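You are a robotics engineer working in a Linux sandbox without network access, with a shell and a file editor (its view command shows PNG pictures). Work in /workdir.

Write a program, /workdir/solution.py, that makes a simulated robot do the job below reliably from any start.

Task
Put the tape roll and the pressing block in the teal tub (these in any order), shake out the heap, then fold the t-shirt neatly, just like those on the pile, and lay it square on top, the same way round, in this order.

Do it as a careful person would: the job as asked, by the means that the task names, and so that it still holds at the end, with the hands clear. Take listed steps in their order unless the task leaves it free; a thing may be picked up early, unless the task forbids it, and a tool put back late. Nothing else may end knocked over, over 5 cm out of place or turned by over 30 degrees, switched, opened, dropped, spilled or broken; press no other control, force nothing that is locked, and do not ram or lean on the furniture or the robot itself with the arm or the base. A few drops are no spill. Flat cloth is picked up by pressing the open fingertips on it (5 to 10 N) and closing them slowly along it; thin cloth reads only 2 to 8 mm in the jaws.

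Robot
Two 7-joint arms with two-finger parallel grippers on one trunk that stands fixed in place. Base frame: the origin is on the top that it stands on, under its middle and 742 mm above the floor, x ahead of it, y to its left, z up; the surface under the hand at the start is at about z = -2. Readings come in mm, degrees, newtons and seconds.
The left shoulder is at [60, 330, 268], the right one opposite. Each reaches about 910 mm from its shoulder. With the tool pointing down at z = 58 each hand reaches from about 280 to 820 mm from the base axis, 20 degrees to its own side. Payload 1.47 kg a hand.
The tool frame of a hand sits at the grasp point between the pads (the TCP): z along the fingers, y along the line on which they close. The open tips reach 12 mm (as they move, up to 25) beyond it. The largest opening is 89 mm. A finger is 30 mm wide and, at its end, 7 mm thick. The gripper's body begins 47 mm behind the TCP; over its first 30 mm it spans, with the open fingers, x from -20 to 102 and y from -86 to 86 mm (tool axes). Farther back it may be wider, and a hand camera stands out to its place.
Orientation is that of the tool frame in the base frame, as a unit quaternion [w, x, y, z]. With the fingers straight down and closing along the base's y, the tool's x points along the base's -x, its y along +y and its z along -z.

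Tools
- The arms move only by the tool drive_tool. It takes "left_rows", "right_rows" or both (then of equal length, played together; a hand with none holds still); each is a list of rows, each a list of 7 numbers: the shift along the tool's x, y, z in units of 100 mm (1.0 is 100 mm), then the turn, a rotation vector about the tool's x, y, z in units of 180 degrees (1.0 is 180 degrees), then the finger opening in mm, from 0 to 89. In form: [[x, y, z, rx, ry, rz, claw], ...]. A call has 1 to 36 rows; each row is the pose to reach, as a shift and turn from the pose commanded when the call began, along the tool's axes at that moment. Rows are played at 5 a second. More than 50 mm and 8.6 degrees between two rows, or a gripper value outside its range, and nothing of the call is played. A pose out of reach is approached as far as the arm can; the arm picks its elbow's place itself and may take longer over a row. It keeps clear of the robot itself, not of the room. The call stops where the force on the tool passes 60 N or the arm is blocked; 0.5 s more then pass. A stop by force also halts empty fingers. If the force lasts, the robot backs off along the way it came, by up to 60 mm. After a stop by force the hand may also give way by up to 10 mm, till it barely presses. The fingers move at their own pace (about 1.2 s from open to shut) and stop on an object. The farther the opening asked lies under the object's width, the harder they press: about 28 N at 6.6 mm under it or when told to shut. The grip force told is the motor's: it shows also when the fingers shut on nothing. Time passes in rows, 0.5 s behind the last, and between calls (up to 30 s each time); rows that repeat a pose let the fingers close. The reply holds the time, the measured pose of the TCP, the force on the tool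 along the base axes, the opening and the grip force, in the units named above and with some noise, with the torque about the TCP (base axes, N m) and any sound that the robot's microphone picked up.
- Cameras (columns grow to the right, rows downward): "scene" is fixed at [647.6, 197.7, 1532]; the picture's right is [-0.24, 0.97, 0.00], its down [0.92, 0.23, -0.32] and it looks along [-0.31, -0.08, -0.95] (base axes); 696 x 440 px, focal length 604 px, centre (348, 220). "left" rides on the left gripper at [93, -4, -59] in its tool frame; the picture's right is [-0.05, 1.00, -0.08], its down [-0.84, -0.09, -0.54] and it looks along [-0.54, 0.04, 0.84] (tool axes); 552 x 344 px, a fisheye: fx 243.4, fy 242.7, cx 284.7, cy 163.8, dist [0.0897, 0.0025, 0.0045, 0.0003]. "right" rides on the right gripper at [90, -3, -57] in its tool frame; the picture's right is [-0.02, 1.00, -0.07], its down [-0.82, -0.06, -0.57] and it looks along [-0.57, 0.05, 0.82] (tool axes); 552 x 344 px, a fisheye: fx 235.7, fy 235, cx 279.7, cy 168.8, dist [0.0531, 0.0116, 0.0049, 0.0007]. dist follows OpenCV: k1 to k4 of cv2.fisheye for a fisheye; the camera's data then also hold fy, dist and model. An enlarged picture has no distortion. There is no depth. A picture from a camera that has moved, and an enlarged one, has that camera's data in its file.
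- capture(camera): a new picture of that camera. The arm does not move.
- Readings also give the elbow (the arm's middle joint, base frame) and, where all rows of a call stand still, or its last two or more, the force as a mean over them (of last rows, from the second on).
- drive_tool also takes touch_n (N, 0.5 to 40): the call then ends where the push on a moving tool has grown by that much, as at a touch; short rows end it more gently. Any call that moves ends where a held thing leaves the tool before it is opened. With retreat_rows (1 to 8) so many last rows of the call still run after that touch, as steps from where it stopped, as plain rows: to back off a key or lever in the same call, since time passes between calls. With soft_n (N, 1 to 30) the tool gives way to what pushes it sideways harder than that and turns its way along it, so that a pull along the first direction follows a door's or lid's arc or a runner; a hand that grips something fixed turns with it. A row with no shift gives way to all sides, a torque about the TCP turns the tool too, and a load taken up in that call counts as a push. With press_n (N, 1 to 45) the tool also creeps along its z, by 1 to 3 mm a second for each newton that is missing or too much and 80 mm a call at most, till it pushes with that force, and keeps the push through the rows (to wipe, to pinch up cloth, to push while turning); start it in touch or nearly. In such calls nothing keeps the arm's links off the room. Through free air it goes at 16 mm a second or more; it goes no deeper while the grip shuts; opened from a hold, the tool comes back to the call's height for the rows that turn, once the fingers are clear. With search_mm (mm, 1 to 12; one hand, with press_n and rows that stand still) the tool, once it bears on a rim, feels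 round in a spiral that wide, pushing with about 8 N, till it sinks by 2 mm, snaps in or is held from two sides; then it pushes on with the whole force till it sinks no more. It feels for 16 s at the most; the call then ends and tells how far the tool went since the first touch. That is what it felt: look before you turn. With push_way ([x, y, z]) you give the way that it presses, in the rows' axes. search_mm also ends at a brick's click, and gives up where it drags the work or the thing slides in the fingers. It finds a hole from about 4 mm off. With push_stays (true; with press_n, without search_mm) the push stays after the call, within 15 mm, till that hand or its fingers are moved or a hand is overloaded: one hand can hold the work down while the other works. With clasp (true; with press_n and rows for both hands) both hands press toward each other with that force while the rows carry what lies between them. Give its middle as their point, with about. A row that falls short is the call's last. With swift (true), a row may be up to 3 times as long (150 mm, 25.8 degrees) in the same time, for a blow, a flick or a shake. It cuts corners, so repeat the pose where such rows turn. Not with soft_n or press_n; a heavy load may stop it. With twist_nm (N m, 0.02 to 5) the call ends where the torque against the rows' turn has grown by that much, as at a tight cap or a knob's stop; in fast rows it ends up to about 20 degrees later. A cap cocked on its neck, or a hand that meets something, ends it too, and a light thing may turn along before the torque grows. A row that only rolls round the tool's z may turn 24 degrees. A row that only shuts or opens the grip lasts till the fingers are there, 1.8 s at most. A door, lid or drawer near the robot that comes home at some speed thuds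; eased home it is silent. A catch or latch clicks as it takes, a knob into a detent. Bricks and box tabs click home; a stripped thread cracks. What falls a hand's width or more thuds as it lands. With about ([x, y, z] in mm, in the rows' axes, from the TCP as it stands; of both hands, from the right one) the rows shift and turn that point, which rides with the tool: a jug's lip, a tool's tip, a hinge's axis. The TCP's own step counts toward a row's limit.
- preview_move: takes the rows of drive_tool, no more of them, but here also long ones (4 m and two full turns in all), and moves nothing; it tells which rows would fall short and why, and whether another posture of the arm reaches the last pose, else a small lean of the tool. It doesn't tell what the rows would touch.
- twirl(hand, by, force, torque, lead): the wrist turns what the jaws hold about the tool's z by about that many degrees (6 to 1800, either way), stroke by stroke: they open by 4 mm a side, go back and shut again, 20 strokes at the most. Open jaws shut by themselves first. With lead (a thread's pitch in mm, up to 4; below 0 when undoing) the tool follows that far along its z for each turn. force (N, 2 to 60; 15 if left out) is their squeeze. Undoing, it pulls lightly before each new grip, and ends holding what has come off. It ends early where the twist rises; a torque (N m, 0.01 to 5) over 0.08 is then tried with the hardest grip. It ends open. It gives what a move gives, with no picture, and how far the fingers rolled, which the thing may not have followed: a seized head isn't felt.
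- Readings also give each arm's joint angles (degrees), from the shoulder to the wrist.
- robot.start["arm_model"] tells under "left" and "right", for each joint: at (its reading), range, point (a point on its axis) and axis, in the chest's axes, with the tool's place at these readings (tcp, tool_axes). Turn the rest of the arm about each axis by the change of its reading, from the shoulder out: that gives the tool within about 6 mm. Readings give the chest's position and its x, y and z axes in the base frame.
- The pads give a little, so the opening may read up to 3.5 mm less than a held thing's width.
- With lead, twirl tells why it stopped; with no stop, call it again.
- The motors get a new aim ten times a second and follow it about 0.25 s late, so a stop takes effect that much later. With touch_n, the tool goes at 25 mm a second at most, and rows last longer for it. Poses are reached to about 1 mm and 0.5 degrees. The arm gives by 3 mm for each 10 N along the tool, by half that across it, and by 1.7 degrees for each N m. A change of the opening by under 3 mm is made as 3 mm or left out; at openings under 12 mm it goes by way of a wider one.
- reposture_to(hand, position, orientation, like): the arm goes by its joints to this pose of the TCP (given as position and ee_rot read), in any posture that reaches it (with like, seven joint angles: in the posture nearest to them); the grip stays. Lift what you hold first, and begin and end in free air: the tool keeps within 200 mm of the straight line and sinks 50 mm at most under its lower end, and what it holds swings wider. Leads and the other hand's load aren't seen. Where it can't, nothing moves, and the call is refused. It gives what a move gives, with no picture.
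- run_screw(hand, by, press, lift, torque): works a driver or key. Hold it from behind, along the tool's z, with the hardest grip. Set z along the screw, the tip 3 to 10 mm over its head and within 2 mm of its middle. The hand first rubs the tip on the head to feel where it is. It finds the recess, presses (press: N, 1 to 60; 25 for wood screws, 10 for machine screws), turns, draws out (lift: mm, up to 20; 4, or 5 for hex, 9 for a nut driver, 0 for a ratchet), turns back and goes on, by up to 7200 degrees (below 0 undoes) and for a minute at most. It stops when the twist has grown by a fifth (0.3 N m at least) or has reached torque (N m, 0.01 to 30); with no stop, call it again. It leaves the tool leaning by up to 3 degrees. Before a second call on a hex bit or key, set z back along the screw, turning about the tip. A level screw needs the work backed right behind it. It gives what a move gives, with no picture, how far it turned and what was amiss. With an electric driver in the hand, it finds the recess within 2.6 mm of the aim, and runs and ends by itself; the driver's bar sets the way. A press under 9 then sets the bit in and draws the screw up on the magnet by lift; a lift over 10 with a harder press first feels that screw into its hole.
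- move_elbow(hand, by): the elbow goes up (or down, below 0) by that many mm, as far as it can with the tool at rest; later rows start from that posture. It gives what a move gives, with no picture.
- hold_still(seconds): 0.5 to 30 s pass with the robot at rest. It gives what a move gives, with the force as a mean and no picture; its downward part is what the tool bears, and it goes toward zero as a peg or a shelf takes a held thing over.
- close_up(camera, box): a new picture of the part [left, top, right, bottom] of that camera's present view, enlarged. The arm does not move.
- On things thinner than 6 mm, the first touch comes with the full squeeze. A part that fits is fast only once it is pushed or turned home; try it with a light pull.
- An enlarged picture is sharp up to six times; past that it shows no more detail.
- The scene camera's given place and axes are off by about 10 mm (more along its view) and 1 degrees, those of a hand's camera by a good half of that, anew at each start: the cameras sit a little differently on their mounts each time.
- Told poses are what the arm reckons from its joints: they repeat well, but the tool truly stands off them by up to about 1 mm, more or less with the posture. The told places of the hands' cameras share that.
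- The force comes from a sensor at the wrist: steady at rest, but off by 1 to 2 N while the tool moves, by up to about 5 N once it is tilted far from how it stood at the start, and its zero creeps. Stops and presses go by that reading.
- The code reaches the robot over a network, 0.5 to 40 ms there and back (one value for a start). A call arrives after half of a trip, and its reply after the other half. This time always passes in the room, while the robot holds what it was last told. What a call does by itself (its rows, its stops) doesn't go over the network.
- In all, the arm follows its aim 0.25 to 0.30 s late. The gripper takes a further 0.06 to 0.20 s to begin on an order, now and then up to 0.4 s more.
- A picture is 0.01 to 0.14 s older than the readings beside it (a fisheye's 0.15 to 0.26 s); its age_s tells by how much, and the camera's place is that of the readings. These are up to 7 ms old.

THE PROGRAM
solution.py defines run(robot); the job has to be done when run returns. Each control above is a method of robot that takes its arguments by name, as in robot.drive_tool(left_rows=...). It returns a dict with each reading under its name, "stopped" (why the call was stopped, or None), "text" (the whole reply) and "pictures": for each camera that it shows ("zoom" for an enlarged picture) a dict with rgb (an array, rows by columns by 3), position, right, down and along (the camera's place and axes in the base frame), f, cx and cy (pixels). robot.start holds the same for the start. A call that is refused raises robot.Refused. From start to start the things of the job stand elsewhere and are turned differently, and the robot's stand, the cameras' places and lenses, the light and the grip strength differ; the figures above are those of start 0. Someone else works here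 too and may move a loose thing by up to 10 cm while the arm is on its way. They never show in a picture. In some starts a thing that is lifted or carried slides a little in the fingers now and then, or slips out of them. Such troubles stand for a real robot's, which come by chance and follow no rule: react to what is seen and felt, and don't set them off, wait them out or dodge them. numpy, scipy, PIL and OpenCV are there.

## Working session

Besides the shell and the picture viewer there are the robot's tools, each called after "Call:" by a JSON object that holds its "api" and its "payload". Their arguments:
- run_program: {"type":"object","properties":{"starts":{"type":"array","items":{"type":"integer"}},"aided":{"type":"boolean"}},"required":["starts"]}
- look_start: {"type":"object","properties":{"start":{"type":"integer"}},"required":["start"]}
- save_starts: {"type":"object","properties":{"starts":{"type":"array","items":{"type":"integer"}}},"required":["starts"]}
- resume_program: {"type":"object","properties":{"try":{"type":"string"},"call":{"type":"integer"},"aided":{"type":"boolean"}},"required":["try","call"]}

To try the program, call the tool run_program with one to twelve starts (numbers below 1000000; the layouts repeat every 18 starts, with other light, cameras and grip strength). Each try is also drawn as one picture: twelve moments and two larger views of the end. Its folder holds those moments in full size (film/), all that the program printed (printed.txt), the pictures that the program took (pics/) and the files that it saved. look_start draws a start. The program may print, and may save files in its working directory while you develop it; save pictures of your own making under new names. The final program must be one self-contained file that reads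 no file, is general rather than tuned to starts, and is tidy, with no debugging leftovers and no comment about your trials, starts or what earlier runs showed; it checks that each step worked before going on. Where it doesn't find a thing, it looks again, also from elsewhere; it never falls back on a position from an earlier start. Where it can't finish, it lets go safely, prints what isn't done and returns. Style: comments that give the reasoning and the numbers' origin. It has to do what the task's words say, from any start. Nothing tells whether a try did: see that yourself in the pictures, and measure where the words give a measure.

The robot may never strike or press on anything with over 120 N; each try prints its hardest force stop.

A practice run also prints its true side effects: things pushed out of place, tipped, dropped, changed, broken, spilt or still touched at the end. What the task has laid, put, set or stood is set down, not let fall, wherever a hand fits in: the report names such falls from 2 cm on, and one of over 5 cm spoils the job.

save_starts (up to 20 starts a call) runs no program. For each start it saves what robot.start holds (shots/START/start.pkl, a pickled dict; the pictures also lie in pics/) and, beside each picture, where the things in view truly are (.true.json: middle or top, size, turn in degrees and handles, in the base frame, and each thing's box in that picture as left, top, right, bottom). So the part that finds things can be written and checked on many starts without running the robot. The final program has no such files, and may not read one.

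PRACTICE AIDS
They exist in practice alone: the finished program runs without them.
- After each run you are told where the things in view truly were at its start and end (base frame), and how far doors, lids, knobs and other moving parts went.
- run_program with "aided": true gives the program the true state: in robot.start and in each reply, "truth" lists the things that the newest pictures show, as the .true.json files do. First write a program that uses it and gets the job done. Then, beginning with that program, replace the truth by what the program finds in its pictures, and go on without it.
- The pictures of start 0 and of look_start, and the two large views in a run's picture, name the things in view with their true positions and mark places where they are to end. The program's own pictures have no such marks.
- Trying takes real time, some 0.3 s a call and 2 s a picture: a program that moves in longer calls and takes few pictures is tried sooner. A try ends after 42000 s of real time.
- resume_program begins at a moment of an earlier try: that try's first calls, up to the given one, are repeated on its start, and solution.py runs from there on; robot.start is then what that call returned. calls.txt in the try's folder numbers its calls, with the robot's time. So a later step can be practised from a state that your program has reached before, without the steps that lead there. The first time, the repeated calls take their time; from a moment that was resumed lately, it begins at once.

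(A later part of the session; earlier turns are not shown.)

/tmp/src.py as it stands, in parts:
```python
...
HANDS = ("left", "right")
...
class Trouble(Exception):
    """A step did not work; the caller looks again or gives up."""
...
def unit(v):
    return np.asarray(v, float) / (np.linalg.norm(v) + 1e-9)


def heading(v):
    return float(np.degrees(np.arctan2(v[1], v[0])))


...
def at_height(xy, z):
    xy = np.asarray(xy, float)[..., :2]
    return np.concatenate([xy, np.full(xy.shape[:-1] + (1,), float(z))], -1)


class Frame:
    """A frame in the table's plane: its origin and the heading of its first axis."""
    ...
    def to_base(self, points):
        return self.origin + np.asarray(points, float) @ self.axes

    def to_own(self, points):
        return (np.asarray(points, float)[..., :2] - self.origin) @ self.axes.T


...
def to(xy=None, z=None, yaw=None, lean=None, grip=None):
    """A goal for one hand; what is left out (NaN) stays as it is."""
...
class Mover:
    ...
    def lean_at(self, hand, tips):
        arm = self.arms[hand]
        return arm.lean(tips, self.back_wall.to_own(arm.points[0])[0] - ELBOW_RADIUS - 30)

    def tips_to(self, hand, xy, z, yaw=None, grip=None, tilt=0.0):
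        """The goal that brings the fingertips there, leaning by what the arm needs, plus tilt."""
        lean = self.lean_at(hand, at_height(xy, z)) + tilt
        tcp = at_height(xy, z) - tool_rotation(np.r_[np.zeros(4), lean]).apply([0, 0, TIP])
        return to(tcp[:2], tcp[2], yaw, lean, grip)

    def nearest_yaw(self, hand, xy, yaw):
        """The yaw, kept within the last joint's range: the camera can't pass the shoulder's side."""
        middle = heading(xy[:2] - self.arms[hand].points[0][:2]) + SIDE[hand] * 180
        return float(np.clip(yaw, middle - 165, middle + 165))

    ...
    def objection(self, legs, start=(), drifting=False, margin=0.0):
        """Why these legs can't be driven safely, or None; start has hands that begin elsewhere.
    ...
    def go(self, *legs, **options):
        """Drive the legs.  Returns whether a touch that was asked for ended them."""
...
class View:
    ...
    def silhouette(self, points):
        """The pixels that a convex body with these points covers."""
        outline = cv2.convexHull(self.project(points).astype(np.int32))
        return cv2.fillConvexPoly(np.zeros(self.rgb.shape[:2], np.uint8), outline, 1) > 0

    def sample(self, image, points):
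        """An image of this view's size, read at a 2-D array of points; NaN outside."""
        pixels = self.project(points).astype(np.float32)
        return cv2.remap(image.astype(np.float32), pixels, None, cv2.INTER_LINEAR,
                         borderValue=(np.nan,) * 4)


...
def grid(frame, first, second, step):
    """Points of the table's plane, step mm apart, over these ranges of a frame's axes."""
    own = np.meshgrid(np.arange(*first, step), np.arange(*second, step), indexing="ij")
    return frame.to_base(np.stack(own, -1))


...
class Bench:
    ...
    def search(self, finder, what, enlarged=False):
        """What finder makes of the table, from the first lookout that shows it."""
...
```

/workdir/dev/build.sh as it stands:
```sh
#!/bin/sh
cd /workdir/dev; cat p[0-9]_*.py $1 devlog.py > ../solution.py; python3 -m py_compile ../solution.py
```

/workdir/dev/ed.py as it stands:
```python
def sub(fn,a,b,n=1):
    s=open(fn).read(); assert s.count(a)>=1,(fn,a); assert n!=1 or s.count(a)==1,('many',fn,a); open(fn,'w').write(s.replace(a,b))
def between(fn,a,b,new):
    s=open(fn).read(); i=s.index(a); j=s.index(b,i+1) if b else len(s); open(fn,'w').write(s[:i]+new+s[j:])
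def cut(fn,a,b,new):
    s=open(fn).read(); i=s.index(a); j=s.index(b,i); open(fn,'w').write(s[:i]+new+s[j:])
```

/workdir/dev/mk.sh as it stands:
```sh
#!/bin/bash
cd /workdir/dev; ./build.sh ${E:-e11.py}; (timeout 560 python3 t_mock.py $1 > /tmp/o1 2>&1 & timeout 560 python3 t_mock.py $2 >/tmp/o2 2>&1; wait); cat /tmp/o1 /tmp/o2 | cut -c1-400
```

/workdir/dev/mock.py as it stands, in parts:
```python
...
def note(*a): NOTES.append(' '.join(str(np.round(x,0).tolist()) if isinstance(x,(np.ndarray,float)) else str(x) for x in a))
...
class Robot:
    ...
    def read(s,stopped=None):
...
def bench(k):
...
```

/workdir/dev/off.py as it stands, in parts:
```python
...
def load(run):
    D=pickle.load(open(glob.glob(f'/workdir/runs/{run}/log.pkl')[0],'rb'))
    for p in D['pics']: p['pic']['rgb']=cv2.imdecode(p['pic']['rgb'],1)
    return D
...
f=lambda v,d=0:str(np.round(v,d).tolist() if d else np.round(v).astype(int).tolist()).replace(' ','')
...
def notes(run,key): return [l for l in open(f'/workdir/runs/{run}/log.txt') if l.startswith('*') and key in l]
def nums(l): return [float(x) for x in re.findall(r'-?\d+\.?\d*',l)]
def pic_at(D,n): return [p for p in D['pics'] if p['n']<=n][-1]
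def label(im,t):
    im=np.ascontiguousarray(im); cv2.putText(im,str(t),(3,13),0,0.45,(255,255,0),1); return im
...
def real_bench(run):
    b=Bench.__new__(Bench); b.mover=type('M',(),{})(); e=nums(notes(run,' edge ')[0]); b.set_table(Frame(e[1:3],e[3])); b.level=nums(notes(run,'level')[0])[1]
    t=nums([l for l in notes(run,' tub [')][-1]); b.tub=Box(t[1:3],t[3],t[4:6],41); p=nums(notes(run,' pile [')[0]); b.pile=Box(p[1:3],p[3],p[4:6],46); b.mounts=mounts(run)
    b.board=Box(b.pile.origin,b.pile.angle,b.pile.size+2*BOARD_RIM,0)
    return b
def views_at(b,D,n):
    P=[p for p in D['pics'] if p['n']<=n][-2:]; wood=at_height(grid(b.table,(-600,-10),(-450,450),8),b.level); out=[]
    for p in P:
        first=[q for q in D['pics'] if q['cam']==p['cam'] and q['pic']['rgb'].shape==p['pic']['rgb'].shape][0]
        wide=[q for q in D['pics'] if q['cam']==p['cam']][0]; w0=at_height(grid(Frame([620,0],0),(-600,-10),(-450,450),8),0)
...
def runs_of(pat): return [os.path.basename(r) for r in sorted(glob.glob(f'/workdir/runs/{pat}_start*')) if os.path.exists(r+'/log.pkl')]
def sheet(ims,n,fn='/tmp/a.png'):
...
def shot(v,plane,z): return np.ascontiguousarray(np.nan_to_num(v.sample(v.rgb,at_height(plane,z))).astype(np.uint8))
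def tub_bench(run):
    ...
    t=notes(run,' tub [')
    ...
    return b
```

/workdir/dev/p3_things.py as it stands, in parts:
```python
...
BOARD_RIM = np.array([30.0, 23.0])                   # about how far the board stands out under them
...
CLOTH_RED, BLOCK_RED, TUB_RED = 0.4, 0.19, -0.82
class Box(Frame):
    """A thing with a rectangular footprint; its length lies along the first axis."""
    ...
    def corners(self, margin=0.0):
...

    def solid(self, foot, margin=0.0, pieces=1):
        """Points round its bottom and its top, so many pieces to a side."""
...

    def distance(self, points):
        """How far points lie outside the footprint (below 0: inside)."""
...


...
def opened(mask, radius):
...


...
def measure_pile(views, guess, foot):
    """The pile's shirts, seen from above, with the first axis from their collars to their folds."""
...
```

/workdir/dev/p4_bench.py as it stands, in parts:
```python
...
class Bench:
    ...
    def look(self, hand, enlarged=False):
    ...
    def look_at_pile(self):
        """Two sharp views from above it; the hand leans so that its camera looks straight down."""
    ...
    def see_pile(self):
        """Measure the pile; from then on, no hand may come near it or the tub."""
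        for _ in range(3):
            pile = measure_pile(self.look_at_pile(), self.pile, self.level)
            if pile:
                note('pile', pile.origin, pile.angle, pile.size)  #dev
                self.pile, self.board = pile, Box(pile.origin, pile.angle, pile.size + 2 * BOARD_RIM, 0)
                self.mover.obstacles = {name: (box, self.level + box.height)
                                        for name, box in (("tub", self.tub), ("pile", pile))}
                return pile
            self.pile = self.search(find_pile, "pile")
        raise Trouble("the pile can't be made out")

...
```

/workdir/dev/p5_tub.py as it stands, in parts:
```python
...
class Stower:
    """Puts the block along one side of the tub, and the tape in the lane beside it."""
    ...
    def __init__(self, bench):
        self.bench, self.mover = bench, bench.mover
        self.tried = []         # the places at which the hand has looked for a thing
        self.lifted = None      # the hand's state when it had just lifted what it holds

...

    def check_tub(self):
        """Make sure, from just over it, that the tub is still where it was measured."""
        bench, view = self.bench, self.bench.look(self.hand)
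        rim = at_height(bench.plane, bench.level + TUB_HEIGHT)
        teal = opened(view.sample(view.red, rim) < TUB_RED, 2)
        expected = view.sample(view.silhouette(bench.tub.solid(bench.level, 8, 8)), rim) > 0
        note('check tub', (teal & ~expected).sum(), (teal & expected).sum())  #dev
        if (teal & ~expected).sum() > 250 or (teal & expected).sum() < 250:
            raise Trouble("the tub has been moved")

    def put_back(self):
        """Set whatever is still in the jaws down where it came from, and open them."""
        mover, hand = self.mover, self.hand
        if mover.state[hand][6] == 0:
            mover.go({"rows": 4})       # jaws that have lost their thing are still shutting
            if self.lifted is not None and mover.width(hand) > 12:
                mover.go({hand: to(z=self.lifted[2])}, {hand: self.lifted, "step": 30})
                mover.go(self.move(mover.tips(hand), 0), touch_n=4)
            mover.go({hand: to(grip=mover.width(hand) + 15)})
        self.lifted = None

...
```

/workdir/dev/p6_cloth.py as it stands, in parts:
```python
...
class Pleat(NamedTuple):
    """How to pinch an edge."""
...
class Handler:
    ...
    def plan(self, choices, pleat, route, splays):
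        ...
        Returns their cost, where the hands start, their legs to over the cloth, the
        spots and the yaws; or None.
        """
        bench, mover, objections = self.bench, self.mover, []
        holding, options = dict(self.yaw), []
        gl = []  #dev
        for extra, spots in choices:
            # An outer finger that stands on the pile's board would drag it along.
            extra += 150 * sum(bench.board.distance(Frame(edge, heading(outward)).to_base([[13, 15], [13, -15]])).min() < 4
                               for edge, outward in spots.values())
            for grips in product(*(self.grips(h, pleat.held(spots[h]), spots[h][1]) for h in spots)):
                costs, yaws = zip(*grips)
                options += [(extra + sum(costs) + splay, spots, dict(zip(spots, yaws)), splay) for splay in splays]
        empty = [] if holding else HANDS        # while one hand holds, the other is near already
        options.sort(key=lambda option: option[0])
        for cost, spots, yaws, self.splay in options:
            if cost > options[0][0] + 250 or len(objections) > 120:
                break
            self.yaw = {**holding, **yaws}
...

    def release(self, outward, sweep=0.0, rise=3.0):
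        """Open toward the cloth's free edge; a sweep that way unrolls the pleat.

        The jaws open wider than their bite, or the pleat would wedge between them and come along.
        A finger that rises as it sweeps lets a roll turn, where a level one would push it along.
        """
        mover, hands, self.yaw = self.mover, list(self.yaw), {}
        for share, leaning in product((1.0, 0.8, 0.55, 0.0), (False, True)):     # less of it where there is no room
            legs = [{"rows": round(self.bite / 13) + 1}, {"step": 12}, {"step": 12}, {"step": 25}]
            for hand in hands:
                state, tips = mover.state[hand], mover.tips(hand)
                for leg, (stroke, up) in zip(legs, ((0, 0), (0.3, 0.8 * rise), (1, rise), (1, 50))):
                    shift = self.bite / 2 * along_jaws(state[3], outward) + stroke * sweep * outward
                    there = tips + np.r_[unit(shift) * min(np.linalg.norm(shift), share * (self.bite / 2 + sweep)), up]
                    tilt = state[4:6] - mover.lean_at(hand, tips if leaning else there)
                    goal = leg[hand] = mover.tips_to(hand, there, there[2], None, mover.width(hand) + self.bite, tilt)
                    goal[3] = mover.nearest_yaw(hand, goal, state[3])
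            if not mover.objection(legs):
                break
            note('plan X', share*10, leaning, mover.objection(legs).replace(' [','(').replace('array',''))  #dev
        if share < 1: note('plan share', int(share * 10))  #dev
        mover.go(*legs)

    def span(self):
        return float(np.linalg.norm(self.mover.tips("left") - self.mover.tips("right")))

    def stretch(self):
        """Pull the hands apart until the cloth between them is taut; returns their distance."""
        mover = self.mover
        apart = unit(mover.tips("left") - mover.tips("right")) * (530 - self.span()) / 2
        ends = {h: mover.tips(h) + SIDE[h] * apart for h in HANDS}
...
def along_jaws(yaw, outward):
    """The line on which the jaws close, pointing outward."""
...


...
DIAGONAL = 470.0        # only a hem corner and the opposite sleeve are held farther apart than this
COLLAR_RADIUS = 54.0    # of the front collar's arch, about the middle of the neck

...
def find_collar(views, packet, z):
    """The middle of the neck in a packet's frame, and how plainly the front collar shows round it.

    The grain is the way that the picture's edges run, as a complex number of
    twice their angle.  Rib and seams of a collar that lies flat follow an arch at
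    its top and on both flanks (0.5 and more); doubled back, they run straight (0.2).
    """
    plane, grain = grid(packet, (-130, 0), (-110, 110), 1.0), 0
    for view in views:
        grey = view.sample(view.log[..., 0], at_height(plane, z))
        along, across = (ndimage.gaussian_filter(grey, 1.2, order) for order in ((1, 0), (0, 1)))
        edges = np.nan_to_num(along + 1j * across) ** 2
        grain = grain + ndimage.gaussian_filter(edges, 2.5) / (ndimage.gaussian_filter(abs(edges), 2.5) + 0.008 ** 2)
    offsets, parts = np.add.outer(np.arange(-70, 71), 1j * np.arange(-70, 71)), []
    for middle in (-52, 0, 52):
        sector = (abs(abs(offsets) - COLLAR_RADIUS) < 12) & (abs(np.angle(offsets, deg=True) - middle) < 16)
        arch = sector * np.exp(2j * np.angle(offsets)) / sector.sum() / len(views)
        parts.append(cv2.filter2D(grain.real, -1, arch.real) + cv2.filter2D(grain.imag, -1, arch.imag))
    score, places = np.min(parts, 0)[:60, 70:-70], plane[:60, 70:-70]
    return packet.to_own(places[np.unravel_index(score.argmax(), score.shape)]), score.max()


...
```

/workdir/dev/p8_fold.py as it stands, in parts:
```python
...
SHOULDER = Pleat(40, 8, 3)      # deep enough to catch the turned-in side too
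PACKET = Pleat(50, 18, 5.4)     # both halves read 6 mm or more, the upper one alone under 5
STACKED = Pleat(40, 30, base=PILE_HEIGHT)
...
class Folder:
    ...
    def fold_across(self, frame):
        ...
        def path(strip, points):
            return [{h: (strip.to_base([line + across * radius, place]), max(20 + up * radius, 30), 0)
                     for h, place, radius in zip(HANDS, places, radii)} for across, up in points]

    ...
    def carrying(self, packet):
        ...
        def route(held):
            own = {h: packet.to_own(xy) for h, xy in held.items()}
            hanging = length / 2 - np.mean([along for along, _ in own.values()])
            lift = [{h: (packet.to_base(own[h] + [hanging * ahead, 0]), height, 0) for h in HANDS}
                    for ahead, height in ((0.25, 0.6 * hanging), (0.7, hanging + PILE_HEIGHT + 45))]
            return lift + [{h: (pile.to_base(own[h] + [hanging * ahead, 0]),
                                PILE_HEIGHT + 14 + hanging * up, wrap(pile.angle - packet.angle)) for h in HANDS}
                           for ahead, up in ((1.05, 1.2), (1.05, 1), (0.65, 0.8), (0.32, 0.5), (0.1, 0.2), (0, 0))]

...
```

View /tmp/a.png

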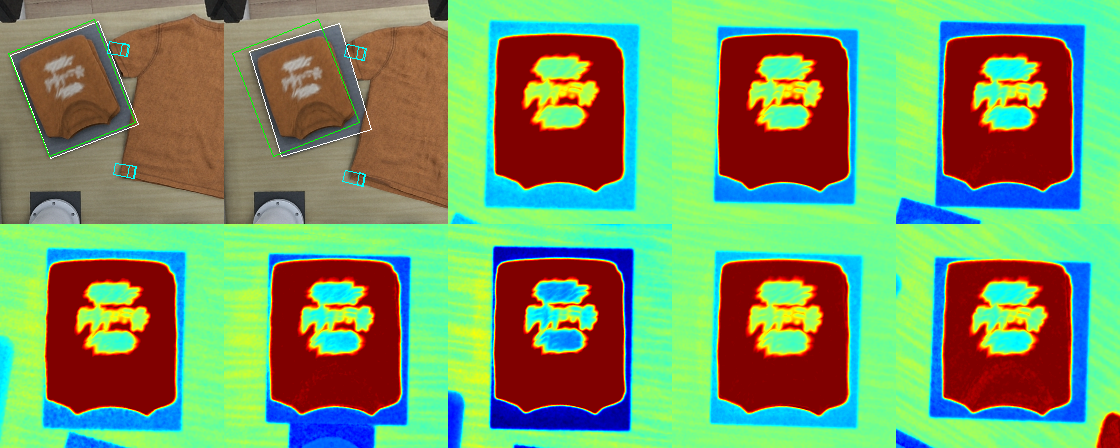

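```bash
cd /workdir/dev; python3 - <<'E'
from ed import *
import re
s=open('p3_things.py').read()
s=re.sub(r'BOARD_RIM = .*\n','BOARD_HEIGHT = 8.0\n',s)
s=s.rstrip('\n')+'''


def measure_board(views, pile, foot):
    """The grey board under the pile: on each side, it ends where the table's colour comes back."""
    ends, rims = [], np.arange(4, 52)
    for side in range(4):
        reach, width = np.roll(pile.size, side) / 2
        plane = grid(Frame(pile.origin, pile.angle + 90 * side), (reach + 4, reach + 51.5), (-width, width), 1.0)
        grey = np.fmin.reduce([view.sample(view.red, at_height(plane, foot + BOARD_HEIGHT)) for view in views])
        rise = ndimage.gaussian_filter1d(np.fmin(grey, 0).mean(1), 1.5, order=1, mode="nearest")
        ends.append(reach + (rims[rise.argmax()] if rise.max() > 0.008 else 10))    # the pile hides 10 mm
    ahead, behind = np.reshape(ends, (2, 2))
    return Box(pile.to_base((ahead - behind) / 2), pile.angle, ahead + behind, BOARD_HEIGHT)


'''
open('p3_things.py','w').write(s)
sub('p4_bench.py','''            pile = measure_pile(self.look_at_pile(), self.pile, self.level)
''','''            views = self.look_at_pile()
            pile = measure_pile(views, self.pile, self.level)
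''')
sub('p4_bench.py','Box(pile.origin, pile.angle, pile.size + 2 * BOARD_RIM, 0)','measure_board(views, pile, self.level)')
sub('p6_cloth.py','''            extra += 150 * sum(bench.board.distance(Frame(edge, heading(outward)).to_base([[13, 15], [13, -15]])).min() < 4
                               for edge, outward in spots.values())
''','''            for edge, outward in spots.values():
                finger = Frame(edge, heading(outward)).to_base([[17, 15], [17, 0], [17, -15]])
                extra += 150 * (bench.board.distance(finger).min() < 2)
''')
cut('p5_tub.py','    def check_tub','    def put_back','''    def check_tub(self):
        """Make sure, from just over it, that the tub is still where it was measured."""
        tub, view = self.bench.tub, self.bench.look(self.hand)
        if np.linalg.norm(tub.origin - self.doubted) < 6:       # measuring it again has cleared that doubt
            return
        teal, expected = opened(view.red < TUB_RED, 3), view.silhouette(tub.solid(self.bench.level, 8, 8))
        note('check tub', (teal & ~expected).sum(), (teal & expected).sum())  #dev
        if (teal & ~expected).sum() >= 0.04 * teal.sum():
            self.doubted = tub.origin
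            raise Trouble("the tub seems to have been moved")

''')
sub('p5_tub.py','''        self.lifted = None      # the hand''','''        self.doubted = np.inf   # where the tub stood when it last seemed to have been moved
        self.lifted = None      # the hand''')
E
sed -n 40,50p mock.py | cut -c1-330; python3 - <<'E'
import off
from off import *
E=[]; N=[]; off.note=lambda *a:N.append(a); C=[]
for run in runs_of('021')+runs_of('020')+runs_of('017'):
    D=load(run); b=tub_bench(run); st=Stower.__new__(Stower); st.bench=b
    for l in notes(run,'check tub')[:3]:
        n=nums(l)[0]; V,_=views_at(b,D,n); b.look=lambda h:V[1]; t=nums([x for x in notes(run,' tub [') if nums(x)[0]<n][-1]); o=[]
        for d in ([0,0],[20,0],[-20,0],[0,20],[0,-20],[-60,0]):
            b.tub=Box(np.add(t[1:3],d),t[3],t[4:6],41); st.doubted=np.inf
            try: st.check_tub()
            except Trouble: pass
            o.append(N[-1][1]/(N[-1][1]+N[-1][2]))
        C.append(o)
    if not notes(run,' pile ['): continue
    b=real_bench(run) if 0 else b; p=nums(notes(run,' pile [')[0]); b.pile=Box(p[1:3],p[3],p[4:6],46); V,_=views_at(b,D,p[0]); t=pic_at(D,p[0])['things']['shirt board']; B=Box(t['centre'],t['yaw'],t['size'][:2],0)
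    a,c=b.pile.to_own(B.corners()),b.pile.to_own(measure_board(V,b.pile,b.level).corners()); E.append(np.r_[c.max(0)-a.max(0),a.min(0)-c.min(0)])
print(len(E),f(np.percentile(E,[0,10,50,90,100],axis=0))); print(len(C),f(np.percentile(C,[0,50,100],axis=0)*100,1))
E
```

```text
    r.mover=b.mover=Mover(r); b.set_table(Frame([620,0],0)); b.level=-3
    t=T['teal tub']; b.tub=Box(t['top'],wrap(t['yaw']+90,180),np.array(t['size'][::-1])+10,41)
    t=T.get('folded orange t-shirt') or {'centre':[400,260],'corners':[[0,0],[0,0],[0,1],[0,0]]}; c=np.array(t['corners']); b.pile=Box(t['centre'],{1:79,5:-73,10:-15}.get(k,heading(c[2]-c[3])-90),(214,184),46)
    b.look=lambda *a,**k:None
    first=b.lookouts()[0]; b.mover.go({'right':first['right']})
    for h in HANDS[::-1]: b.mover.take_posture(h,first[h])
    b.set_table(Frame(L[k][0],L[k][1])); b.top=b.pile; b.pile=Box(b.top.to_base([-3,-3]),b.top.angle,(222,192),46); globals()['measure_pile']=lambda *a:b.pile; b.see_pile()
    return b
34 [[-6,-6,-7,-9],[-3,-5,-5,-5],[-2,-2,-3,-4],[0,-1,-1,-2],[3,2,0,-1]]
71 [[0.0,0.0,3.3,0.2,2.7,21.8],[0.0,1.1,11.3,9.1,10.0,55.3],[1.6,8.0,21.2,15.3,13.8,68.9]]
```

```bash
cd /workdir/dev; python3 - <<'E'
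from ed import *
sub('p3_things.py','''        ends.append(reach + (rims[rise.argmax()] if rise.max() > 0.008 else 10))    # the pile hides 10 mm
''','''        # The blurred edge looks 3 mm nearer than it is, and the pile hides a rim of 10 mm.
        ends.append(reach + (rims[rise.argmax()] + 3 if rise.max() > 0.008 else 10))
''')
sub('mock.py',"globals()['measure_pile']=lambda *a:b.pile;","t=T['shirt board']; globals()['measure_board']=lambda *a:Box(t['centre'],t['yaw'],t['size'][:2],8); globals()['measure_pile']=lambda *a:b.pile;")
sub('off.py','b.pile.size+2*BOARD_RIM','b.pile.size+[60,46]')
E
cat > col2.py <<'E'
import off
from off import *
if not os.path.exists('/tmp/col.pkl'):
    S=[]
    for run in [r for b in ('014','015','016','017','020','021') for r in runs_of(b)]:
        L=notes(run,'STAGE packet')+notes(run,'STAGE stacked')
        if not L: continue
        D=load(run); b=tub_bench(run)
        for l in L:
            n=nums(l); V,t=views_at(b,D,n[0])
            if 'packet' in l: F=Frame(Frame(n[1:3],n[3]).to_base([105,0]),n[3]); z=b.level+20
            else: p=nums([x for x in notes(run,' pile [') if nums(x)[0]<n[0]][-1]); F=Frame(p[1:3],p[3]); z=b.level+66
            S.append((run[9:]+l.split()[3][0],V,F,z))
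    pickle.dump(S,open('/tmp/col.pkl','wb'))
S=pickle.load(open('/tmp/col.pkl','rb')); R=[]
for name,V,F,z in S:
    o=[]
    for r in (54,44): off.COLLAR_RADIUS=r; o.append(find_collar(V,F,z))
    R.append((o[0][1],o[1][1],name,shot(V[0],grid(F,(-140,-20),(-115,115),1.6)[::-1,::-1],z)))
R.sort(key=lambda r:r[0]); print(len(R)); sheet([label(r[3],f'{r[2]} {r[0]*100:.0f} {r[1]*100:.0f}') for r in R[:40]],8)
E
python3 col2.py
```

```text
92
```

View /tmp/a.png

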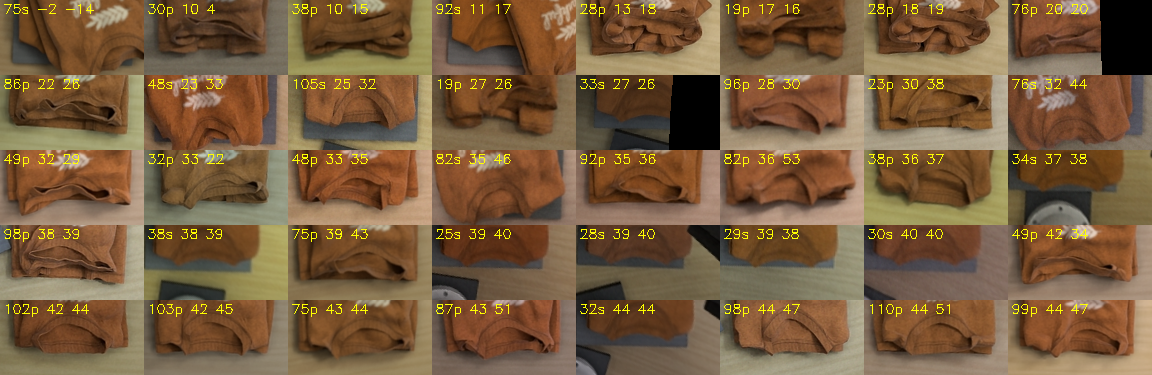

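```bash
cd /workdir/dev; python3 - <<'E'
from ed import *
sub('p6_cloth.py','''COLLAR_RADIUS = 54.0    # of the front collar's arch, about the middle of the neck''','''COLLAR_RADII = (44, 54)     # of the front collar's arch, which lies narrower or wider''')
sub('p6_cloth.py','''    for middle in (-52, 0, 52):
        sector = (abs(abs(offsets) - COLLAR_RADIUS)''','''    for radius, middle in product(COLLAR_RADII, (-52, 0, 52)):
        sector = (abs(abs(offsets) - radius)''')
sub('p6_cloth.py','''    score, places = np.min(parts, 0)[:60, 70:-70], plane[:60, 70:-70]
''','''    score = np.maximum(np.min(parts[:3], 0), np.min(parts[3:], 0))[:60, 70:-70]
    places = plane[:60, 70:-70]
''')
cut('p6_cloth.py','    def release(','    def span(','''    def release(self, outward, sweep=0.0, rise=3.0):
        """Open toward the cloth's free edge; a sweep that way unrolls the pleat.

        The jaws loosen before the hand moves, as they may be late, and then open wider
        than their bite, or the pleat would wedge between them and come along.  A finger
        that rises as it sweeps lets a roll turn, where a level one would push it along.
        """
        mover, hands, self.yaw = self.mover, list(self.yaw), {}
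        for share, leaning in product((1.0, 0.8, 0.55, 0.0), (False, True)):     # less of it where there is no room
            legs = [{h: to(grip=mover.width(h) + 12) for h in hands},
                    {"rows": round(self.bite / 13)}, {"step": 12}, {"step": 12}, {"step": 25}]
            for hand in hands:
                state, tips, opening = mover.state[hand], mover.tips(hand), mover.width(hand) + self.bite
                jaws = along_jaws(state[3], outward)
                for leg, (stroke, up) in zip(legs[1:], ((0, 0), (0.3, 0.8 * rise), (1, rise), (1, 50))):
                    shift = self.bite / 2 * jaws + stroke * sweep * outward
                    there = tips + np.r_[unit(shift) * min(np.linalg.norm(shift), share * (self.bite / 2 + sweep)), up]
                    tilt = state[4:6] - mover.lean_at(hand, tips if leaning else there)
                    goal = leg[hand] = mover.tips_to(hand, there, there[2], None, opening, tilt)
                    goal[2] -= opening / 2 * min(np.radians(goal[4:6] @ jaws), 0)       # a lean dips the inner finger
                    goal[3] = mover.nearest_yaw(hand, goal, state[3])
            if not mover.objection(legs):
                break
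        if share < 1: note('plan share', int(share * 10))  #dev
        if self.bite >= 50 and SPY:  #dev
            for part in (legs[:2], legs[2:4], legs[4:]): mover.go(*part); [self.bench.look(h) for h in HANDS]  #dev
            return  #dev
        mover.go(*legs)

''')
sub('p8_fold.py','PILE_HEIGHT + 14 + hanging','PILE_HEIGHT + 17 + hanging')
sub('p8_fold.py','max(20 + up * radius, 30)','max(20 + up * radius, 28)')
sub('p8_fold.py','PACKET = Pleat(50, 18, 5.4)     # both halves read 6 mm or more, the upper one alone under 5','PACKET = Pleat(50, 18, 5.8)     # both halves read 6 mm or more, the upper one alone about 5')
E
echo "LIMIT=7000; SPY=1" > e11.py;  ./mk.sh "0 1 2 3 4 5 6 7 8" "9 10 11 12 13 14 15 16 17" > /dev/null; cat /tmp/o1 /tmp/o2 | python3 -c "
import sys,re
for l in sys.stdin:
    print(l.strip()[:250] if 'TROUBLE' in l else l.split()[0]+' '+re.search(r'\[.*\] \S+',l)[0]+' '+' '.join(w for w in l.split() if re.match(r'(\d{3}|[6-9]\d)\{.*,|share|swivel',w))[:70],end=' | ')"
```

```text
TROUBLE stack the pinch missed the cloth pinch | 0 [110.   0.] -12.0  | TROUBLE stack the pinch missed the cloth pinch | 1 [140.  20.] -16.0 swivel19.0 | TROUBLE stack the pinch missed the cloth pinch | 2 [110. -20.] 4.0  | TROUBLE stack the pinch missed the cloth pinch | 3 [130. -10.] -16.0  | TROUBLE stack the pinch missed the cloth pinch | 4 [120. -20.] -8.0  | TROUBLE stack the pinch missed the cloth pinch | 5 [120. -10.] -16.0 67{164,-196} 99{234,-86}10 99{234,-86}10 99{223,-97}10 65{231,31}10 18 | TROUBLE stack the pinch missed the cloth pinch | 6 [160.  10.] -16.0  | TROUBLE stack the pinch missed the cloth pinch | 7 [110. -20.] -4.0 67{176,-184} | TROUBLE stack the pinch missed the cloth pinch | 8 [150. -10.] -8.0  | TROUBLE stack the pinch missed the cloth pinch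 | 9 [120.   0.] 0.0  | TROUBLE stack the pinch missed the cloth pinch | 10 [110. -30.] -8.0 67{172,-188} 76{182,-188} | TROUBLE stack the pinch missed the cloth pinch | 11 [110. -10.] -16.0  | TROUBLE stack the pinch missed the cloth pinch | 12 [150. -10.] 0.0  | TROUBLE stack the pinch missed the cloth pinch | 13 [150. -10.] 0.0  | TROUBLE stack the pinch missed the cloth pinch | 14 [110. -10.] -4.0  | TROUBLE stack the pinch missed the cloth pinch | 15 [140. -10.] 8.0  | TROUBLE stack the pinch missed the cloth pinch | 16 [110.   0.] 0.0  | TROUBLE stack the pinch missed the cloth pinch | 17 [150.  10.] -16.0  | 
```

```bash
cd /workdir/dev; grep -n "gripper_width" mock.py | cut -c1-260
```

```text
19:            r.update({h+'_position':p,h+'_ee_rot':np.roll(Rotation.from_matrix(R).as_quat(),1),h+'_joint angles':np.degrees(s.q[h]),h+'_gripper_width':max(s.w[h],4),h+'_contact_force':[0,0,0],h+'_grasp_force':28})
```

```bash
cd /workdir/dev; sed -i 's/max(s.w\[h\],4)/max(s.w[h],6)/' mock.py; ONLY="stack back" ./mk.sh "0 1 2 3 4 5 6 7 8" "9 10 11 12 13 14 15 16 17" > /dev/null; cat > mks.py <<'E'
import sys,re
for l in list(open('/tmp/o1'))+list(open('/tmp/o2')):
    print(l.strip()[:250] if not re.match(r'\d+ cpu',l) else l.split()[0]+' '+' '.join(w for w in l.split() if re.match(r'(\d{3}|[6-9]\d)\{.*,|share|swivel',w))[-40:],end=' | ')
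E
python3 mks.py
```

```text
0  | 1 swivel19.0 | 2  | 3  | 4 share5 | 5 0 65{231,31}10 186{220,30}10 swivel-46.0 | 6  | 7  | 8  | 9  | 10  | 11  | 12  | 13  | 14  | 15  | 16 share5 | 17  | 
```

Call:
{"api": "run_program", "payload": {"starts": [76,82,98,100,103,107,108,109,113,114,115,119], "aided": true}}

```text
start 76: the program ran to its end; ended at 590 s after 270 calls; force stops 0; side effects: none; picture: runs/022_start76/film.png
truly, at the start (base frame, mm): tape roll middle [475.0, -214.0, 6.0], turned -74.0 degrees; teal tub top [393.0, -401.0, 0.0], turned 98.0 degrees; pressing block middle [485.0, -22.0, 14.0], turned 128.0 degrees; orange t-shirt middle [301.0, -42.0, 31.0], its own corners (two of the hem, then the upper outer ends) [[292.0, -85.0, -3.0], [275.0, -34.0, -2.0], [298.0, 74.0, -3.0], [357.0, -84.0, -3.0]], the middle of its top edge [303.0, -12.0, 53.0], 18% lying open; folded orange t-shirt middle [342.0, 267.0, 33.0]; folded orange t-shirt middle [340.0, 259.0, 13.0]; shirt board middle [340.0, 259.0, 0.0], turned 115.0 degrees; shirt basket middle [210.0, 569.0, 25.0], turned -6.0 degrees
truly, at the end (base frame, mm): tape roll middle [392.0, -376.0, 10.0], turned -74.0 degrees; teal tub top [394.0, -404.0, 0.0], turned 98.0 degrees; pressing block middle [399.0, -435.0, 18.0], turned -172.0 degrees; orange t-shirt middle [354.0, 274.0, 54.0], its own corners (two of the hem, then the upper outer ends) [[287.0, 193.0, 49.0], [244.0, 264.0, 55.0], [365.0, 240.0, 64.0], [409.0, 195.0, 56.0]], the middle of its top edge [272.0, 232.0, 47.0], 27% lying open; folded orange t-shirt middle [342.0, 267.0, 32.0]; folded orange t-shirt middle [340.0, 259.0, 13.0]; shirt board middle [340.0, 259.0, 0.0], turned 115.0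 degrees
Done.

start 82: the program ran to its end; ended at 564 s after 258 calls; force stops 0; side effects: none; picture: runs/022_start82/film.png
truly, at the start (base frame, mm): tape roll middle [383.0, -216.0, 5.0], turned -123.0 degrees; teal tub top [328.0, -351.0, -2.0], turned 90.0 degrees; pressing block middle [390.0, -104.0, 12.0], turned 174.0 degrees; orange t-shirt middle [221.0, -76.0, 26.0], its own corners (two of the hem, then the upper outer ends) [[300.0, -79.0, -4.0], [227.0, -81.0, -4.0], [182.0, 27.0, -4.0], [268.0, -158.0, -4.0]], the middle of its top edge [140.0, -45.0, 0.0], 20% lying open; folded orange t-shirt middle [307.0, 203.0, 32.0]; folded orange t-shirt middle [299.0, 199.0, 12.0]; shirt board middle [300.0, 199.0, -2.0], turned 73.0 degrees; teal tub middle [328.0, -351.0, 14.0], turned 90.0 degrees
truly, at the end (base frame, mm): tape roll middle [330.0, -326.0, 8.0], turned -124.0 degrees; teal tub top [328.0, -353.0, -2.0], turned 90.0 degrees; pressing block middle [320.0, -381.0, 16.0], turned -180.0 degrees; orange t-shirt middle [322.0, 185.0, 55.0], its own corners (two of the hem, then the upper outer ends) [[228.0, 197.0, 51.0], [230.0, 244.0, 53.0], [314.0, 133.0, 64.0], [292.0, 108.0, 53.0]], the middle of its top edge [231.0, 230.0, 53.0], 24% lying open; folded orange t-shirt middle [309.0, 194.0, 31.0]; folded orange t-shirt middle [303.0, 189.0, 12.0]; shirt board middle [303.0, 187.0, -2.0], turned 77.0 degrees
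Done.

start 98: the program ran to its end; ended at 1356 s after 704 calls; force stops 0; side effects: none; picture: runs/022_start98/film.png
truly, at the start (base frame, mm): tape roll middle [564.0, -183.0, 10.0], turned -78.0 degrees; teal tub top [494.0, -338.0, 4.0], turned 106.0 degrees; pressing block middle [534.0, -84.0, 19.0], turned -113.0 degrees; orange t-shirt middle [351.0, -20.0, 31.0], its own corners (two of the hem, then the upper outer ends) [[419.0, -11.0, 1.0], [354.0, -28.0, 1.0], [264.0, 25.0, 1.0], [405.0, -99.0, 1.0]], the middle of its top edge [251.0, -21.0, 5.0], 20% lying open; folded orange t-shirt middle [400.0, 282.0, 37.0]; folded orange t-shirt middle [397.0, 274.0, 18.0]; shirt board middle [397.0, 275.0, 4.0], turned 111.0 degrees; teal tub middle [494.0, -338.0, 21.0], turned 106.0 degrees
truly, at the end (base frame, mm): tape roll middle [487.0, -313.0, 15.0], turned -79.0 degrees; teal tub top [495.0, -342.0, 4.0], turned 106.0 degrees; pressing block middle [503.0, -371.0, 23.0], turned -164.0 degrees; orange t-shirt middle [332.0, 274.0, 49.0], its own corners (two of the hem, then the upper outer ends) [[263.0, 211.0, 11.0], [235.0, 269.0, 11.0], [342.0, 224.0, 70.0], [345.0, 219.0, 53.0]], the middle of its top edge [249.0, 231.0, 12.0], 25% lying open; folded orange t-shirt middle [398.0, 282.0, 35.0]; folded orange t-shirt middle [397.0, 274.0, 17.0]; shirt board middle [397.0, 275.0, 4.0], turned 111.0 degrees
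Folding the shirt again: it reaches over the pile's edge; the collar does not lie flat
Folding the shirt again: it reaches over the pile's edge; the collar does not lie flat
Trying again to open out the shirt: the shirt is not to be seen
Trying again to open out the shirt: the shirt is not to be seen
Trying again to open out the shirt: the shirt is not to be seen
Trying again to open out the shirt: the shirt is not to be seen
Trying again to open out the shirt: the shirt is not to be seen
Trying again to open out the shirt: the shirt is not to be seen
Trying again to open out the shirt: the shirt is not to be seen
Trying again to open out the shirt: the shirt is not to be seen
Trying again to open out the shirt: the shirt is not to be seen
Trying again to open out the shirt: the shirt is not to be seen
Trying again to open out the shirt: the shirt is not to be seen
Trying again to open out the shirt: the shirt is not to be seen
Trying again to open out the shirt: the shirt is not to be seen
Trying again to open out the shirt: the shirt is not to be seen
Not done: shirt shaken out, folded neatly and stacked (the shirt does not come to lie flat)

start 100: the program ran to its end; ended at 546 s after 249 calls; force stops 0; side effects: none; picture: runs/022_start100/film.png
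truly, at the start (base frame, mm): tape roll middle [383.0, -216.0, 5.0], turned -123.0 degrees; teal tub top [328.0, -351.0, -2.0], turned 90.0 degrees; pressing block middle [390.0, -104.0, 12.0], turned 174.0 degrees; orange t-shirt middle [221.0, -76.0, 26.0], its own corners (two of the hem, then the upper outer ends) [[300.0, -79.0, -4.0], [227.0, -81.0, -4.0], [182.0, 27.0, -4.0], [268.0, -158.0, -4.0]], the middle of its top edge [140.0, -45.0, 0.0], 20% lying open; folded orange t-shirt middle [307.0, 203.0, 32.0]; folded orange t-shirt middle [299.0, 199.0, 12.0]; shirt board middle [300.0, 199.0, -2.0], turned 73.0 degrees
truly, at the end (base frame, mm): tape roll middle [330.0, -327.0, 8.0], turned -124.0 degrees; teal tub top [328.0, -354.0, -2.0], turned 90.0 degrees; pressing block middle [339.0, -383.0, 16.0], turned -180.0 degrees; orange t-shirt middle [320.0, 178.0, 55.0], its own corners (two of the hem, then the upper outer ends) [[224.0, 183.0, 58.0], [232.0, 249.0, 56.0], [311.0, 131.0, 69.0], [282.0, 124.0, 50.0]], the middle of its top edge [225.0, 227.0, 50.0], 26% lying open; folded orange t-shirt middle [310.0, 193.0, 31.0]; folded orange t-shirt middle [303.0, 188.0, 12.0]; shirt board middle [304.0, 187.0, -2.0], turned 77.0 degrees
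Done.

start 103: the program ran to its end; ended at 478 s after 222 calls; force stops 0; side effects: none; picture: runs/022_start103/film.png
truly, at the start (base frame, mm): tape roll middle [529.0, -162.0, 7.0], turned -61.0 degrees; teal tub top [477.0, -357.0, 2.0], turned 95.0 degrees; pressing block middle [517.0, -60.0, 14.0], turned 66.0 degrees; orange t-shirt middle [345.0, -19.0, 27.0], its own corners (two of the hem, then the upper outer ends) [[339.0, -63.0, -1.0], [311.0, -16.0, -1.0], [329.0, 98.0, -1.0], [417.0, -95.0, -1.0]], the middle of its top edge [350.0, 25.0, 31.0], 21% lying open; folded orange t-shirt middle [371.0, 348.0, 35.0]; folded orange t-shirt middle [367.0, 341.0, 15.0]; shirt board middle [367.0, 341.0, 1.0], turned 105.0 degrees; teal tub middle [477.0, -357.0, 19.0], turned 95.0 degrees
truly, at the end (base frame, mm): tape roll middle [469.0, -332.0, 11.0], turned -62.0 degrees; teal tub top [477.0, -362.0, 2.0], turned 95.0 degrees; pressing block middle [475.0, -393.0, 19.0], turned 4.0 degrees; orange t-shirt middle [384.0, 346.0, 60.0], its own corners (two of the hem, then the upper outer ends) [[299.0, 293.0, 62.0], [284.0, 352.0, 57.0], [370.0, 340.0, 63.0], [368.0, 341.0, 52.0]], the middle of its top edge [279.0, 321.0, 52.0], 27% lying open; folded orange t-shirt middle [370.0, 348.0, 34.0]
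Done.

start 107: the program ran to its end; ended at 997 s after 454 calls; force stops 0; side effects: none; picture: runs/022_start107/film.png
truly, at the start (base frame, mm): tape roll middle [511.0, -260.0, 5.0], turned -114.0 degrees; teal tub top [458.0, -410.0, -2.0], turned 85.0 degrees; pressing block middle [504.0, -67.0, 13.0], turned 41.0 degrees; orange t-shirt middle [348.0, -100.0, 22.0], its own corners (two of the hem, then the upper outer ends) [[262.0, -56.0, -4.0], [353.0, -73.0, -5.0], [373.0, -111.0, -5.0], [333.0, -19.0, -5.0]], the middle of its top edge [421.0, -38.0, 1.0], 21% lying open; folded orange t-shirt middle [420.0, 292.0, 32.0]; folded orange t-shirt middle [414.0, 286.0, 12.0]; shirt board middle [415.0, 286.0, -2.0], turned 90.0 degrees; teal tub middle [458.0, -410.0, 14.0], turned 85.0 degrees
truly, at the end (base frame, mm): tape roll middle [460.0, -386.0, 9.0], turned -113.0 degrees; teal tub top [458.0, -413.0, -2.0], turned 85.0 degrees; pressing block middle [455.0, -447.0, 17.0], turned -5.0 degrees; orange t-shirt middle [424.0, 284.0, 53.0], its own corners (two of the hem, then the upper outer ends) [[328.0, 253.0, 57.0], [338.0, 321.0, 56.0], [410.0, 277.0, 36.0], [432.0, 198.0, 53.0]], the middle of its top edge [328.0, 295.0, 49.0], 25% lying open; folded orange t-shirt middle [418.0, 292.0, 30.0]; folded orange t-shirt middle [414.0, 286.0, 11.0]
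Trying again at the tub: stopped in row 9 (right hand): the held thing left the tool; the commanded pose is now the measured one
Folding the shirt again: it reaches over the pile's edge
Done.

start 108: the program ran to its end; ended at 1176 s after 529 calls; force stops 0; side effects: child tee is still touched; picture: runs/022_start108/film.png
truly, at the start (base frame, mm): tape roll middle [441.0, -259.0, 7.0], turned -97.0 degrees; teal tub top [356.0, -401.0, 2.0], turned 103.0 degrees; pressing block middle [417.0, -55.0, 16.0], turned -136.0 degrees; orange t-shirt middle [263.0, -34.0, 33.0], its own corners (two of the hem, then the upper outer ends) [[272.0, 9.0, -1.0], [290.0, -42.0, 0.0], [268.0, -150.0, -1.0], [207.0, 7.0, -1.0]], the middle of its top edge [261.0, -64.0, 55.0], 18% lying open; folded orange t-shirt middle [376.0, 289.0, 36.0]; folded orange t-shirt middle [371.0, 282.0, 16.0]; shirt board middle [372.0, 283.0, 2.0], turned 97.0 degrees; teal tub middle [356.0, -401.0, 17.0], turned 103.0 degrees; shirt basket middle [121.0, 562.0, 25.0], turned 0.0 degrees
truly, at the end (base frame, mm): tape roll middle [352.0, -378.0, 11.0], turned -96.0 degrees; teal tub top [356.0, -404.0, 2.0], turned 103.0 degrees; pressing block middle [365.0, -433.0, 20.0], turned -167.0 degrees; orange t-shirt middle [324.0, -55.0, 265.0], its own corners (two of the hem, then the upper outer ends) [[329.0, -82.0, 51.0], [286.0, -15.0, 220.0], [340.0, -40.0, 516.0], [356.0, -34.0, 58.0]], the middle of its top edge [357.0, -106.0, 260.0], 8% lying open; teal tub middle [356.0, -404.0, 17.0], turned 103.0 degrees; tea towel middle [99.0, -528.0, 19.0], its own corners [[-15.0, -524.0, 3.0], [90.0, -603.0, 4.0], [219.0, -510.0, 3.0], [-12.0, -435.0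, 15.0]], 26% lying open; towel basket middle [86.0, -553.0, 25.0], turned -2.0 degrees
Folding the shirt again: the collar is not over the others
Folding the shirt again: the collar does not lie flat
                            ^^^^^^^^^^^^^^^^^^^^^^^^^^^^^^^^^^
RuntimeError: dev time cap

start 109: the program ran to its end; ended at 1152 s after 529 calls; force stops 0; side effects: child tee is still touched; picture: runs/022_start109/film.png
truly, at the start (base frame, mm): tape roll middle [466.0, -181.0, 7.0], turned -82.0 degrees; teal tub top [482.0, -367.0, 1.0], turned 88.0 degrees; pressing block middle [517.0, -49.0, 15.0], turned 85.0 degrees; orange t-shirt middle [355.0, -36.0, 26.0], its own corners (two of the hem, then the upper outer ends) [[363.0, -132.0, -1.0], [315.0, -80.0, -1.0], [331.0, 36.0, -1.0], [398.0, -107.0, -1.0]], the middle of its top edge [357.0, 26.0, 7.0], 21% lying open; folded orange t-shirt middle [395.0, 291.0, 35.0]; folded orange t-shirt middle [400.0, 284.0, 15.0]; shirt board middle [400.0, 284.0, 1.0], turned 168.0 degrees
truly, at the end (base frame, mm): tape roll middle [484.0, -339.0, 11.0], turned -81.0 degrees; teal tub top [482.0, -370.0, 1.0], turned 88.0 degrees; pressing block middle [481.0, -400.0, 19.0], turned -2.0 degrees; orange t-shirt middle [461.0, -126.0, 244.0], its own corners (two of the hem, then the upper outer ends) [[459.0, 84.0, 375.0], [373.0, -40.0, 136.0], [404.0, -175.0, 121.0], [519.0, -128.0, 178.0]], the middle of its top edge [495.0, -215.0, 190.0], 22% lying open; teal tub middle [482.0, -370.0, 17.0], turned 88.0 degrees; folded orange t-shirt middle [395.0, 290.0, 34.0]; folded orange t-shirt middle [400.0, 284.0, 15.0]; shirt board middle [400.0, 284.0, 1.0], turned 168.0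 degrees
Folding the shirt again: the collar does not lie flat
Trying again to open out the shirt: back wall too close at [array([317.,  65., 110., 260.]), array([ 306., -415.,  183., -260.])]
Folding the shirt again: the collar is not over the others
                            ^^^^^^^^^^^^^^^^^^^^^^^^^^^^^^^^^^
RuntimeError: dev time cap

start 113: the program ran to its end; ended at 510 s after 243 calls; force stops 0; side effects: none; picture: runs/022_start113/film.png
truly, at the start (base frame, mm): tape roll middle [500.0, -218.0, 3.0], turned -94.0 degrees; teal tub top [429.0, -378.0, -2.0], turned 97.0 degrees; pressing block middle [487.0, -75.0, 12.0], turned -138.0 degrees; orange t-shirt middle [310.0, -61.0, 28.0], its own corners (two of the hem, then the upper outer ends) [[300.0, -104.0, -5.0], [284.0, -53.0, -4.0], [309.0, 55.0, -5.0], [365.0, -105.0, -5.0]], the middle of its top edge [313.0, -32.0, 50.0], 18% lying open; folded orange t-shirt middle [394.0, 231.0, 31.0]; folded orange t-shirt middle [387.0, 234.0, 11.0]; shirt board middle [387.0, 234.0, -2.0], turned 16.0 degrees; teal tub middle [429.0, -378.0, 13.0], turned 97.0 degrees
truly, at the end (base frame, mm): tape roll middle [427.0, -353.0, 7.0], turned -97.0 degrees; teal tub top [429.0, -380.0, -2.0], turned 97.0 degrees; pressing block middle [434.0, -414.0, 15.0], turned -174.0 degrees; orange t-shirt middle [390.0, 222.0, 56.0], its own corners (two of the hem, then the upper outer ends) [[328.0, 304.0, 67.0], [402.0, 338.0, 56.0], [423.0, 236.0, 49.0], [335.0, 203.0, 50.0]], the middle of its top edge [365.0, 318.0, 61.0], 26% lying open; folded orange t-shirt middle [394.0, 230.0, 31.0]; folded orange t-shirt middle [387.0, 234.0, 11.0]; shirt board middle [387.0,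 234.0, -2.0], turned 16.0 degrees
Done.

start 114: the program ran to its end; ended at 487 s after 240 calls; force stops 0; side effects: none; picture: runs/022_start114/film.png
truly, at the start (base frame, mm): tape roll middle [500.0, -257.0, 10.0], turned -81.0 degrees; teal tub top [411.0, -389.0, 4.0], turned 86.0 degrees; pressing block middle [497.0, -100.0, 18.0], turned -2.0 degrees; orange t-shirt middle [329.0, -72.0, 32.0], its own corners (two of the hem, then the upper outer ends) [[408.0, -73.0, 1.0], [336.0, -76.0, 1.0], [287.0, 30.0, 1.0], [378.0, -152.0, 1.0]], the middle of its top edge [247.0, -43.0, 5.0], 20% lying open; folded orange t-shirt middle [454.0, 275.0, 37.0]; folded orange t-shirt middle [450.0, 267.0, 18.0]; shirt board middle [450.0, 268.0, 4.0], turned 102.0 degrees; teal tub middle [411.0, -389.0, 20.0], turned 86.0 degrees; shirt basket middle [219.0, 560.0, 27.0], turned -1.0 degrees
truly, at the end (base frame, mm): tape roll middle [414.0, -363.0, 14.0], turned -81.0 degrees; teal tub top [411.0, -392.0, 4.0], turned 86.0 degrees; pressing block middle [402.0, -420.0, 22.0], turned -6.0 degrees; orange t-shirt middle [465.0, 272.0, 59.0], its own corners (two of the hem, then the upper outer ends) [[376.0, 216.0, 60.0], [367.0, 293.0, 53.0], [441.0, 275.0, 53.0], [478.0, 193.0, 56.0]], the middle of its top edge [368.0, 260.0, 52.0], 26% lying open; folded orange t-shirt middle [454.0, 275.0, 37.0]; folded orange t-shirt middle [450.0, 267.0, 17.0]; shirt board middle [450.0, 268.0, 4.0], turned 102.0 degrees
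Done.

start 115: the program ran to its end; ended at 586 s after 267 calls; force stops 0; side effects: none; picture: runs/022_start115/film.png
truly, at the start (base frame, mm): tape roll middle [442.0, -202.0, 8.0], turned -79.0 degrees; teal tub top [404.0, -379.0, 1.0], turned 83.0 degrees; pressing block middle [466.0, -18.0, 14.0], turned 155.0 degrees; orange t-shirt middle [279.0, -13.0, 32.0], its own corners (two of the hem, then the upper outer ends) [[287.0, 31.0, -1.0], [306.0, -20.0, -1.0], [286.0, -128.0, -2.0], [222.0, 28.0, -2.0]], the middle of its top edge [278.0, -42.0, 54.0], 18% lying open; folded orange t-shirt middle [305.0, 280.0, 35.0]; folded orange t-shirt middle [300.0, 273.0, 15.0]; shirt board middle [301.0, 274.0, 1.0], turned 97.0 degrees; shirt basket middle [79.0, 559.0, 27.0], turned -2.0 degrees
truly, at the end (base frame, mm): tape roll middle [407.0, -350.0, 12.0], turned -79.0 degrees; teal tub top [404.0, -382.0, 1.0], turned 83.0 degrees; pressing block middle [401.0, -406.0, 18.0], turned 173.0 degrees; orange t-shirt middle [314.0, 278.0, 58.0], its own corners (two of the hem, then the upper outer ends) [[234.0, 224.0, 54.0], [216.0, 291.0, 53.0], [309.0, 361.0, 55.0], [325.0, 214.0, 53.0]], the middle of its top edge [228.0, 265.0, 59.0], 25% lying open; folded orange t-shirt middle [305.0, 280.0, 34.0]; folded orange t-shirt middle [300.0, 273.0, 15.0]
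Done.

start 119: the program ran to its end; ended at 1075 s after 473 calls; force stops 0; side effects: none; picture: runs/022_start119/film.png
truly, at the start (base frame, mm): tape roll middle [423.0, -238.0, 4.0], turned -60.0 degrees; teal tub top [345.0, -394.0, -2.0], turned 95.0 degrees; pressing block middle [434.0, -111.0, 12.0], turned -6.0 degrees; orange t-shirt middle [266.0, -44.0, 25.0], its own corners (two of the hem, then the upper outer ends) [[249.0, -2.0, -5.0], [261.0, -31.0, -3.0], [243.0, -120.0, -5.0], [165.0, -6.0, -5.0]], the middle of its top edge [298.0, -104.0, 8.0], 19% lying open; folded orange t-shirt middle [388.0, 236.0, 32.0]; folded orange t-shirt middle [383.0, 230.0, 13.0]; shirt board middle [383.0, 230.0, -2.0], turned 91.0 degrees; teal tub middle [345.0, -394.0, 15.0], turned 95.0 degrees
truly, at the end (base frame, mm): tape roll middle [345.0, -372.0, 9.0], turned -61.0 degrees; teal tub top [346.0, -398.0, -2.0], turned 95.0 degrees; pressing block middle [348.0, -433.0, 16.0], turned 5.0 degrees; orange t-shirt middle [401.0, 231.0, 53.0], its own corners (two of the hem, then the upper outer ends) [[301.0, 184.0, 61.0], [303.0, 256.0, 57.0], [394.0, 259.0, 40.0], [410.0, 181.0, 48.0]], the middle of its top edge [303.0, 231.0, 50.0], 26% lying open; folded orange t-shirt middle [386.0, 236.0, 30.0]; folded orange t-shirt middle [382.0, 229.0, 12.0]; shirt board middle [383.0, 230.0, -2.0], turned 91.0 degrees
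Folding the shirt again: it reaches over the pile's edge
Done.
```

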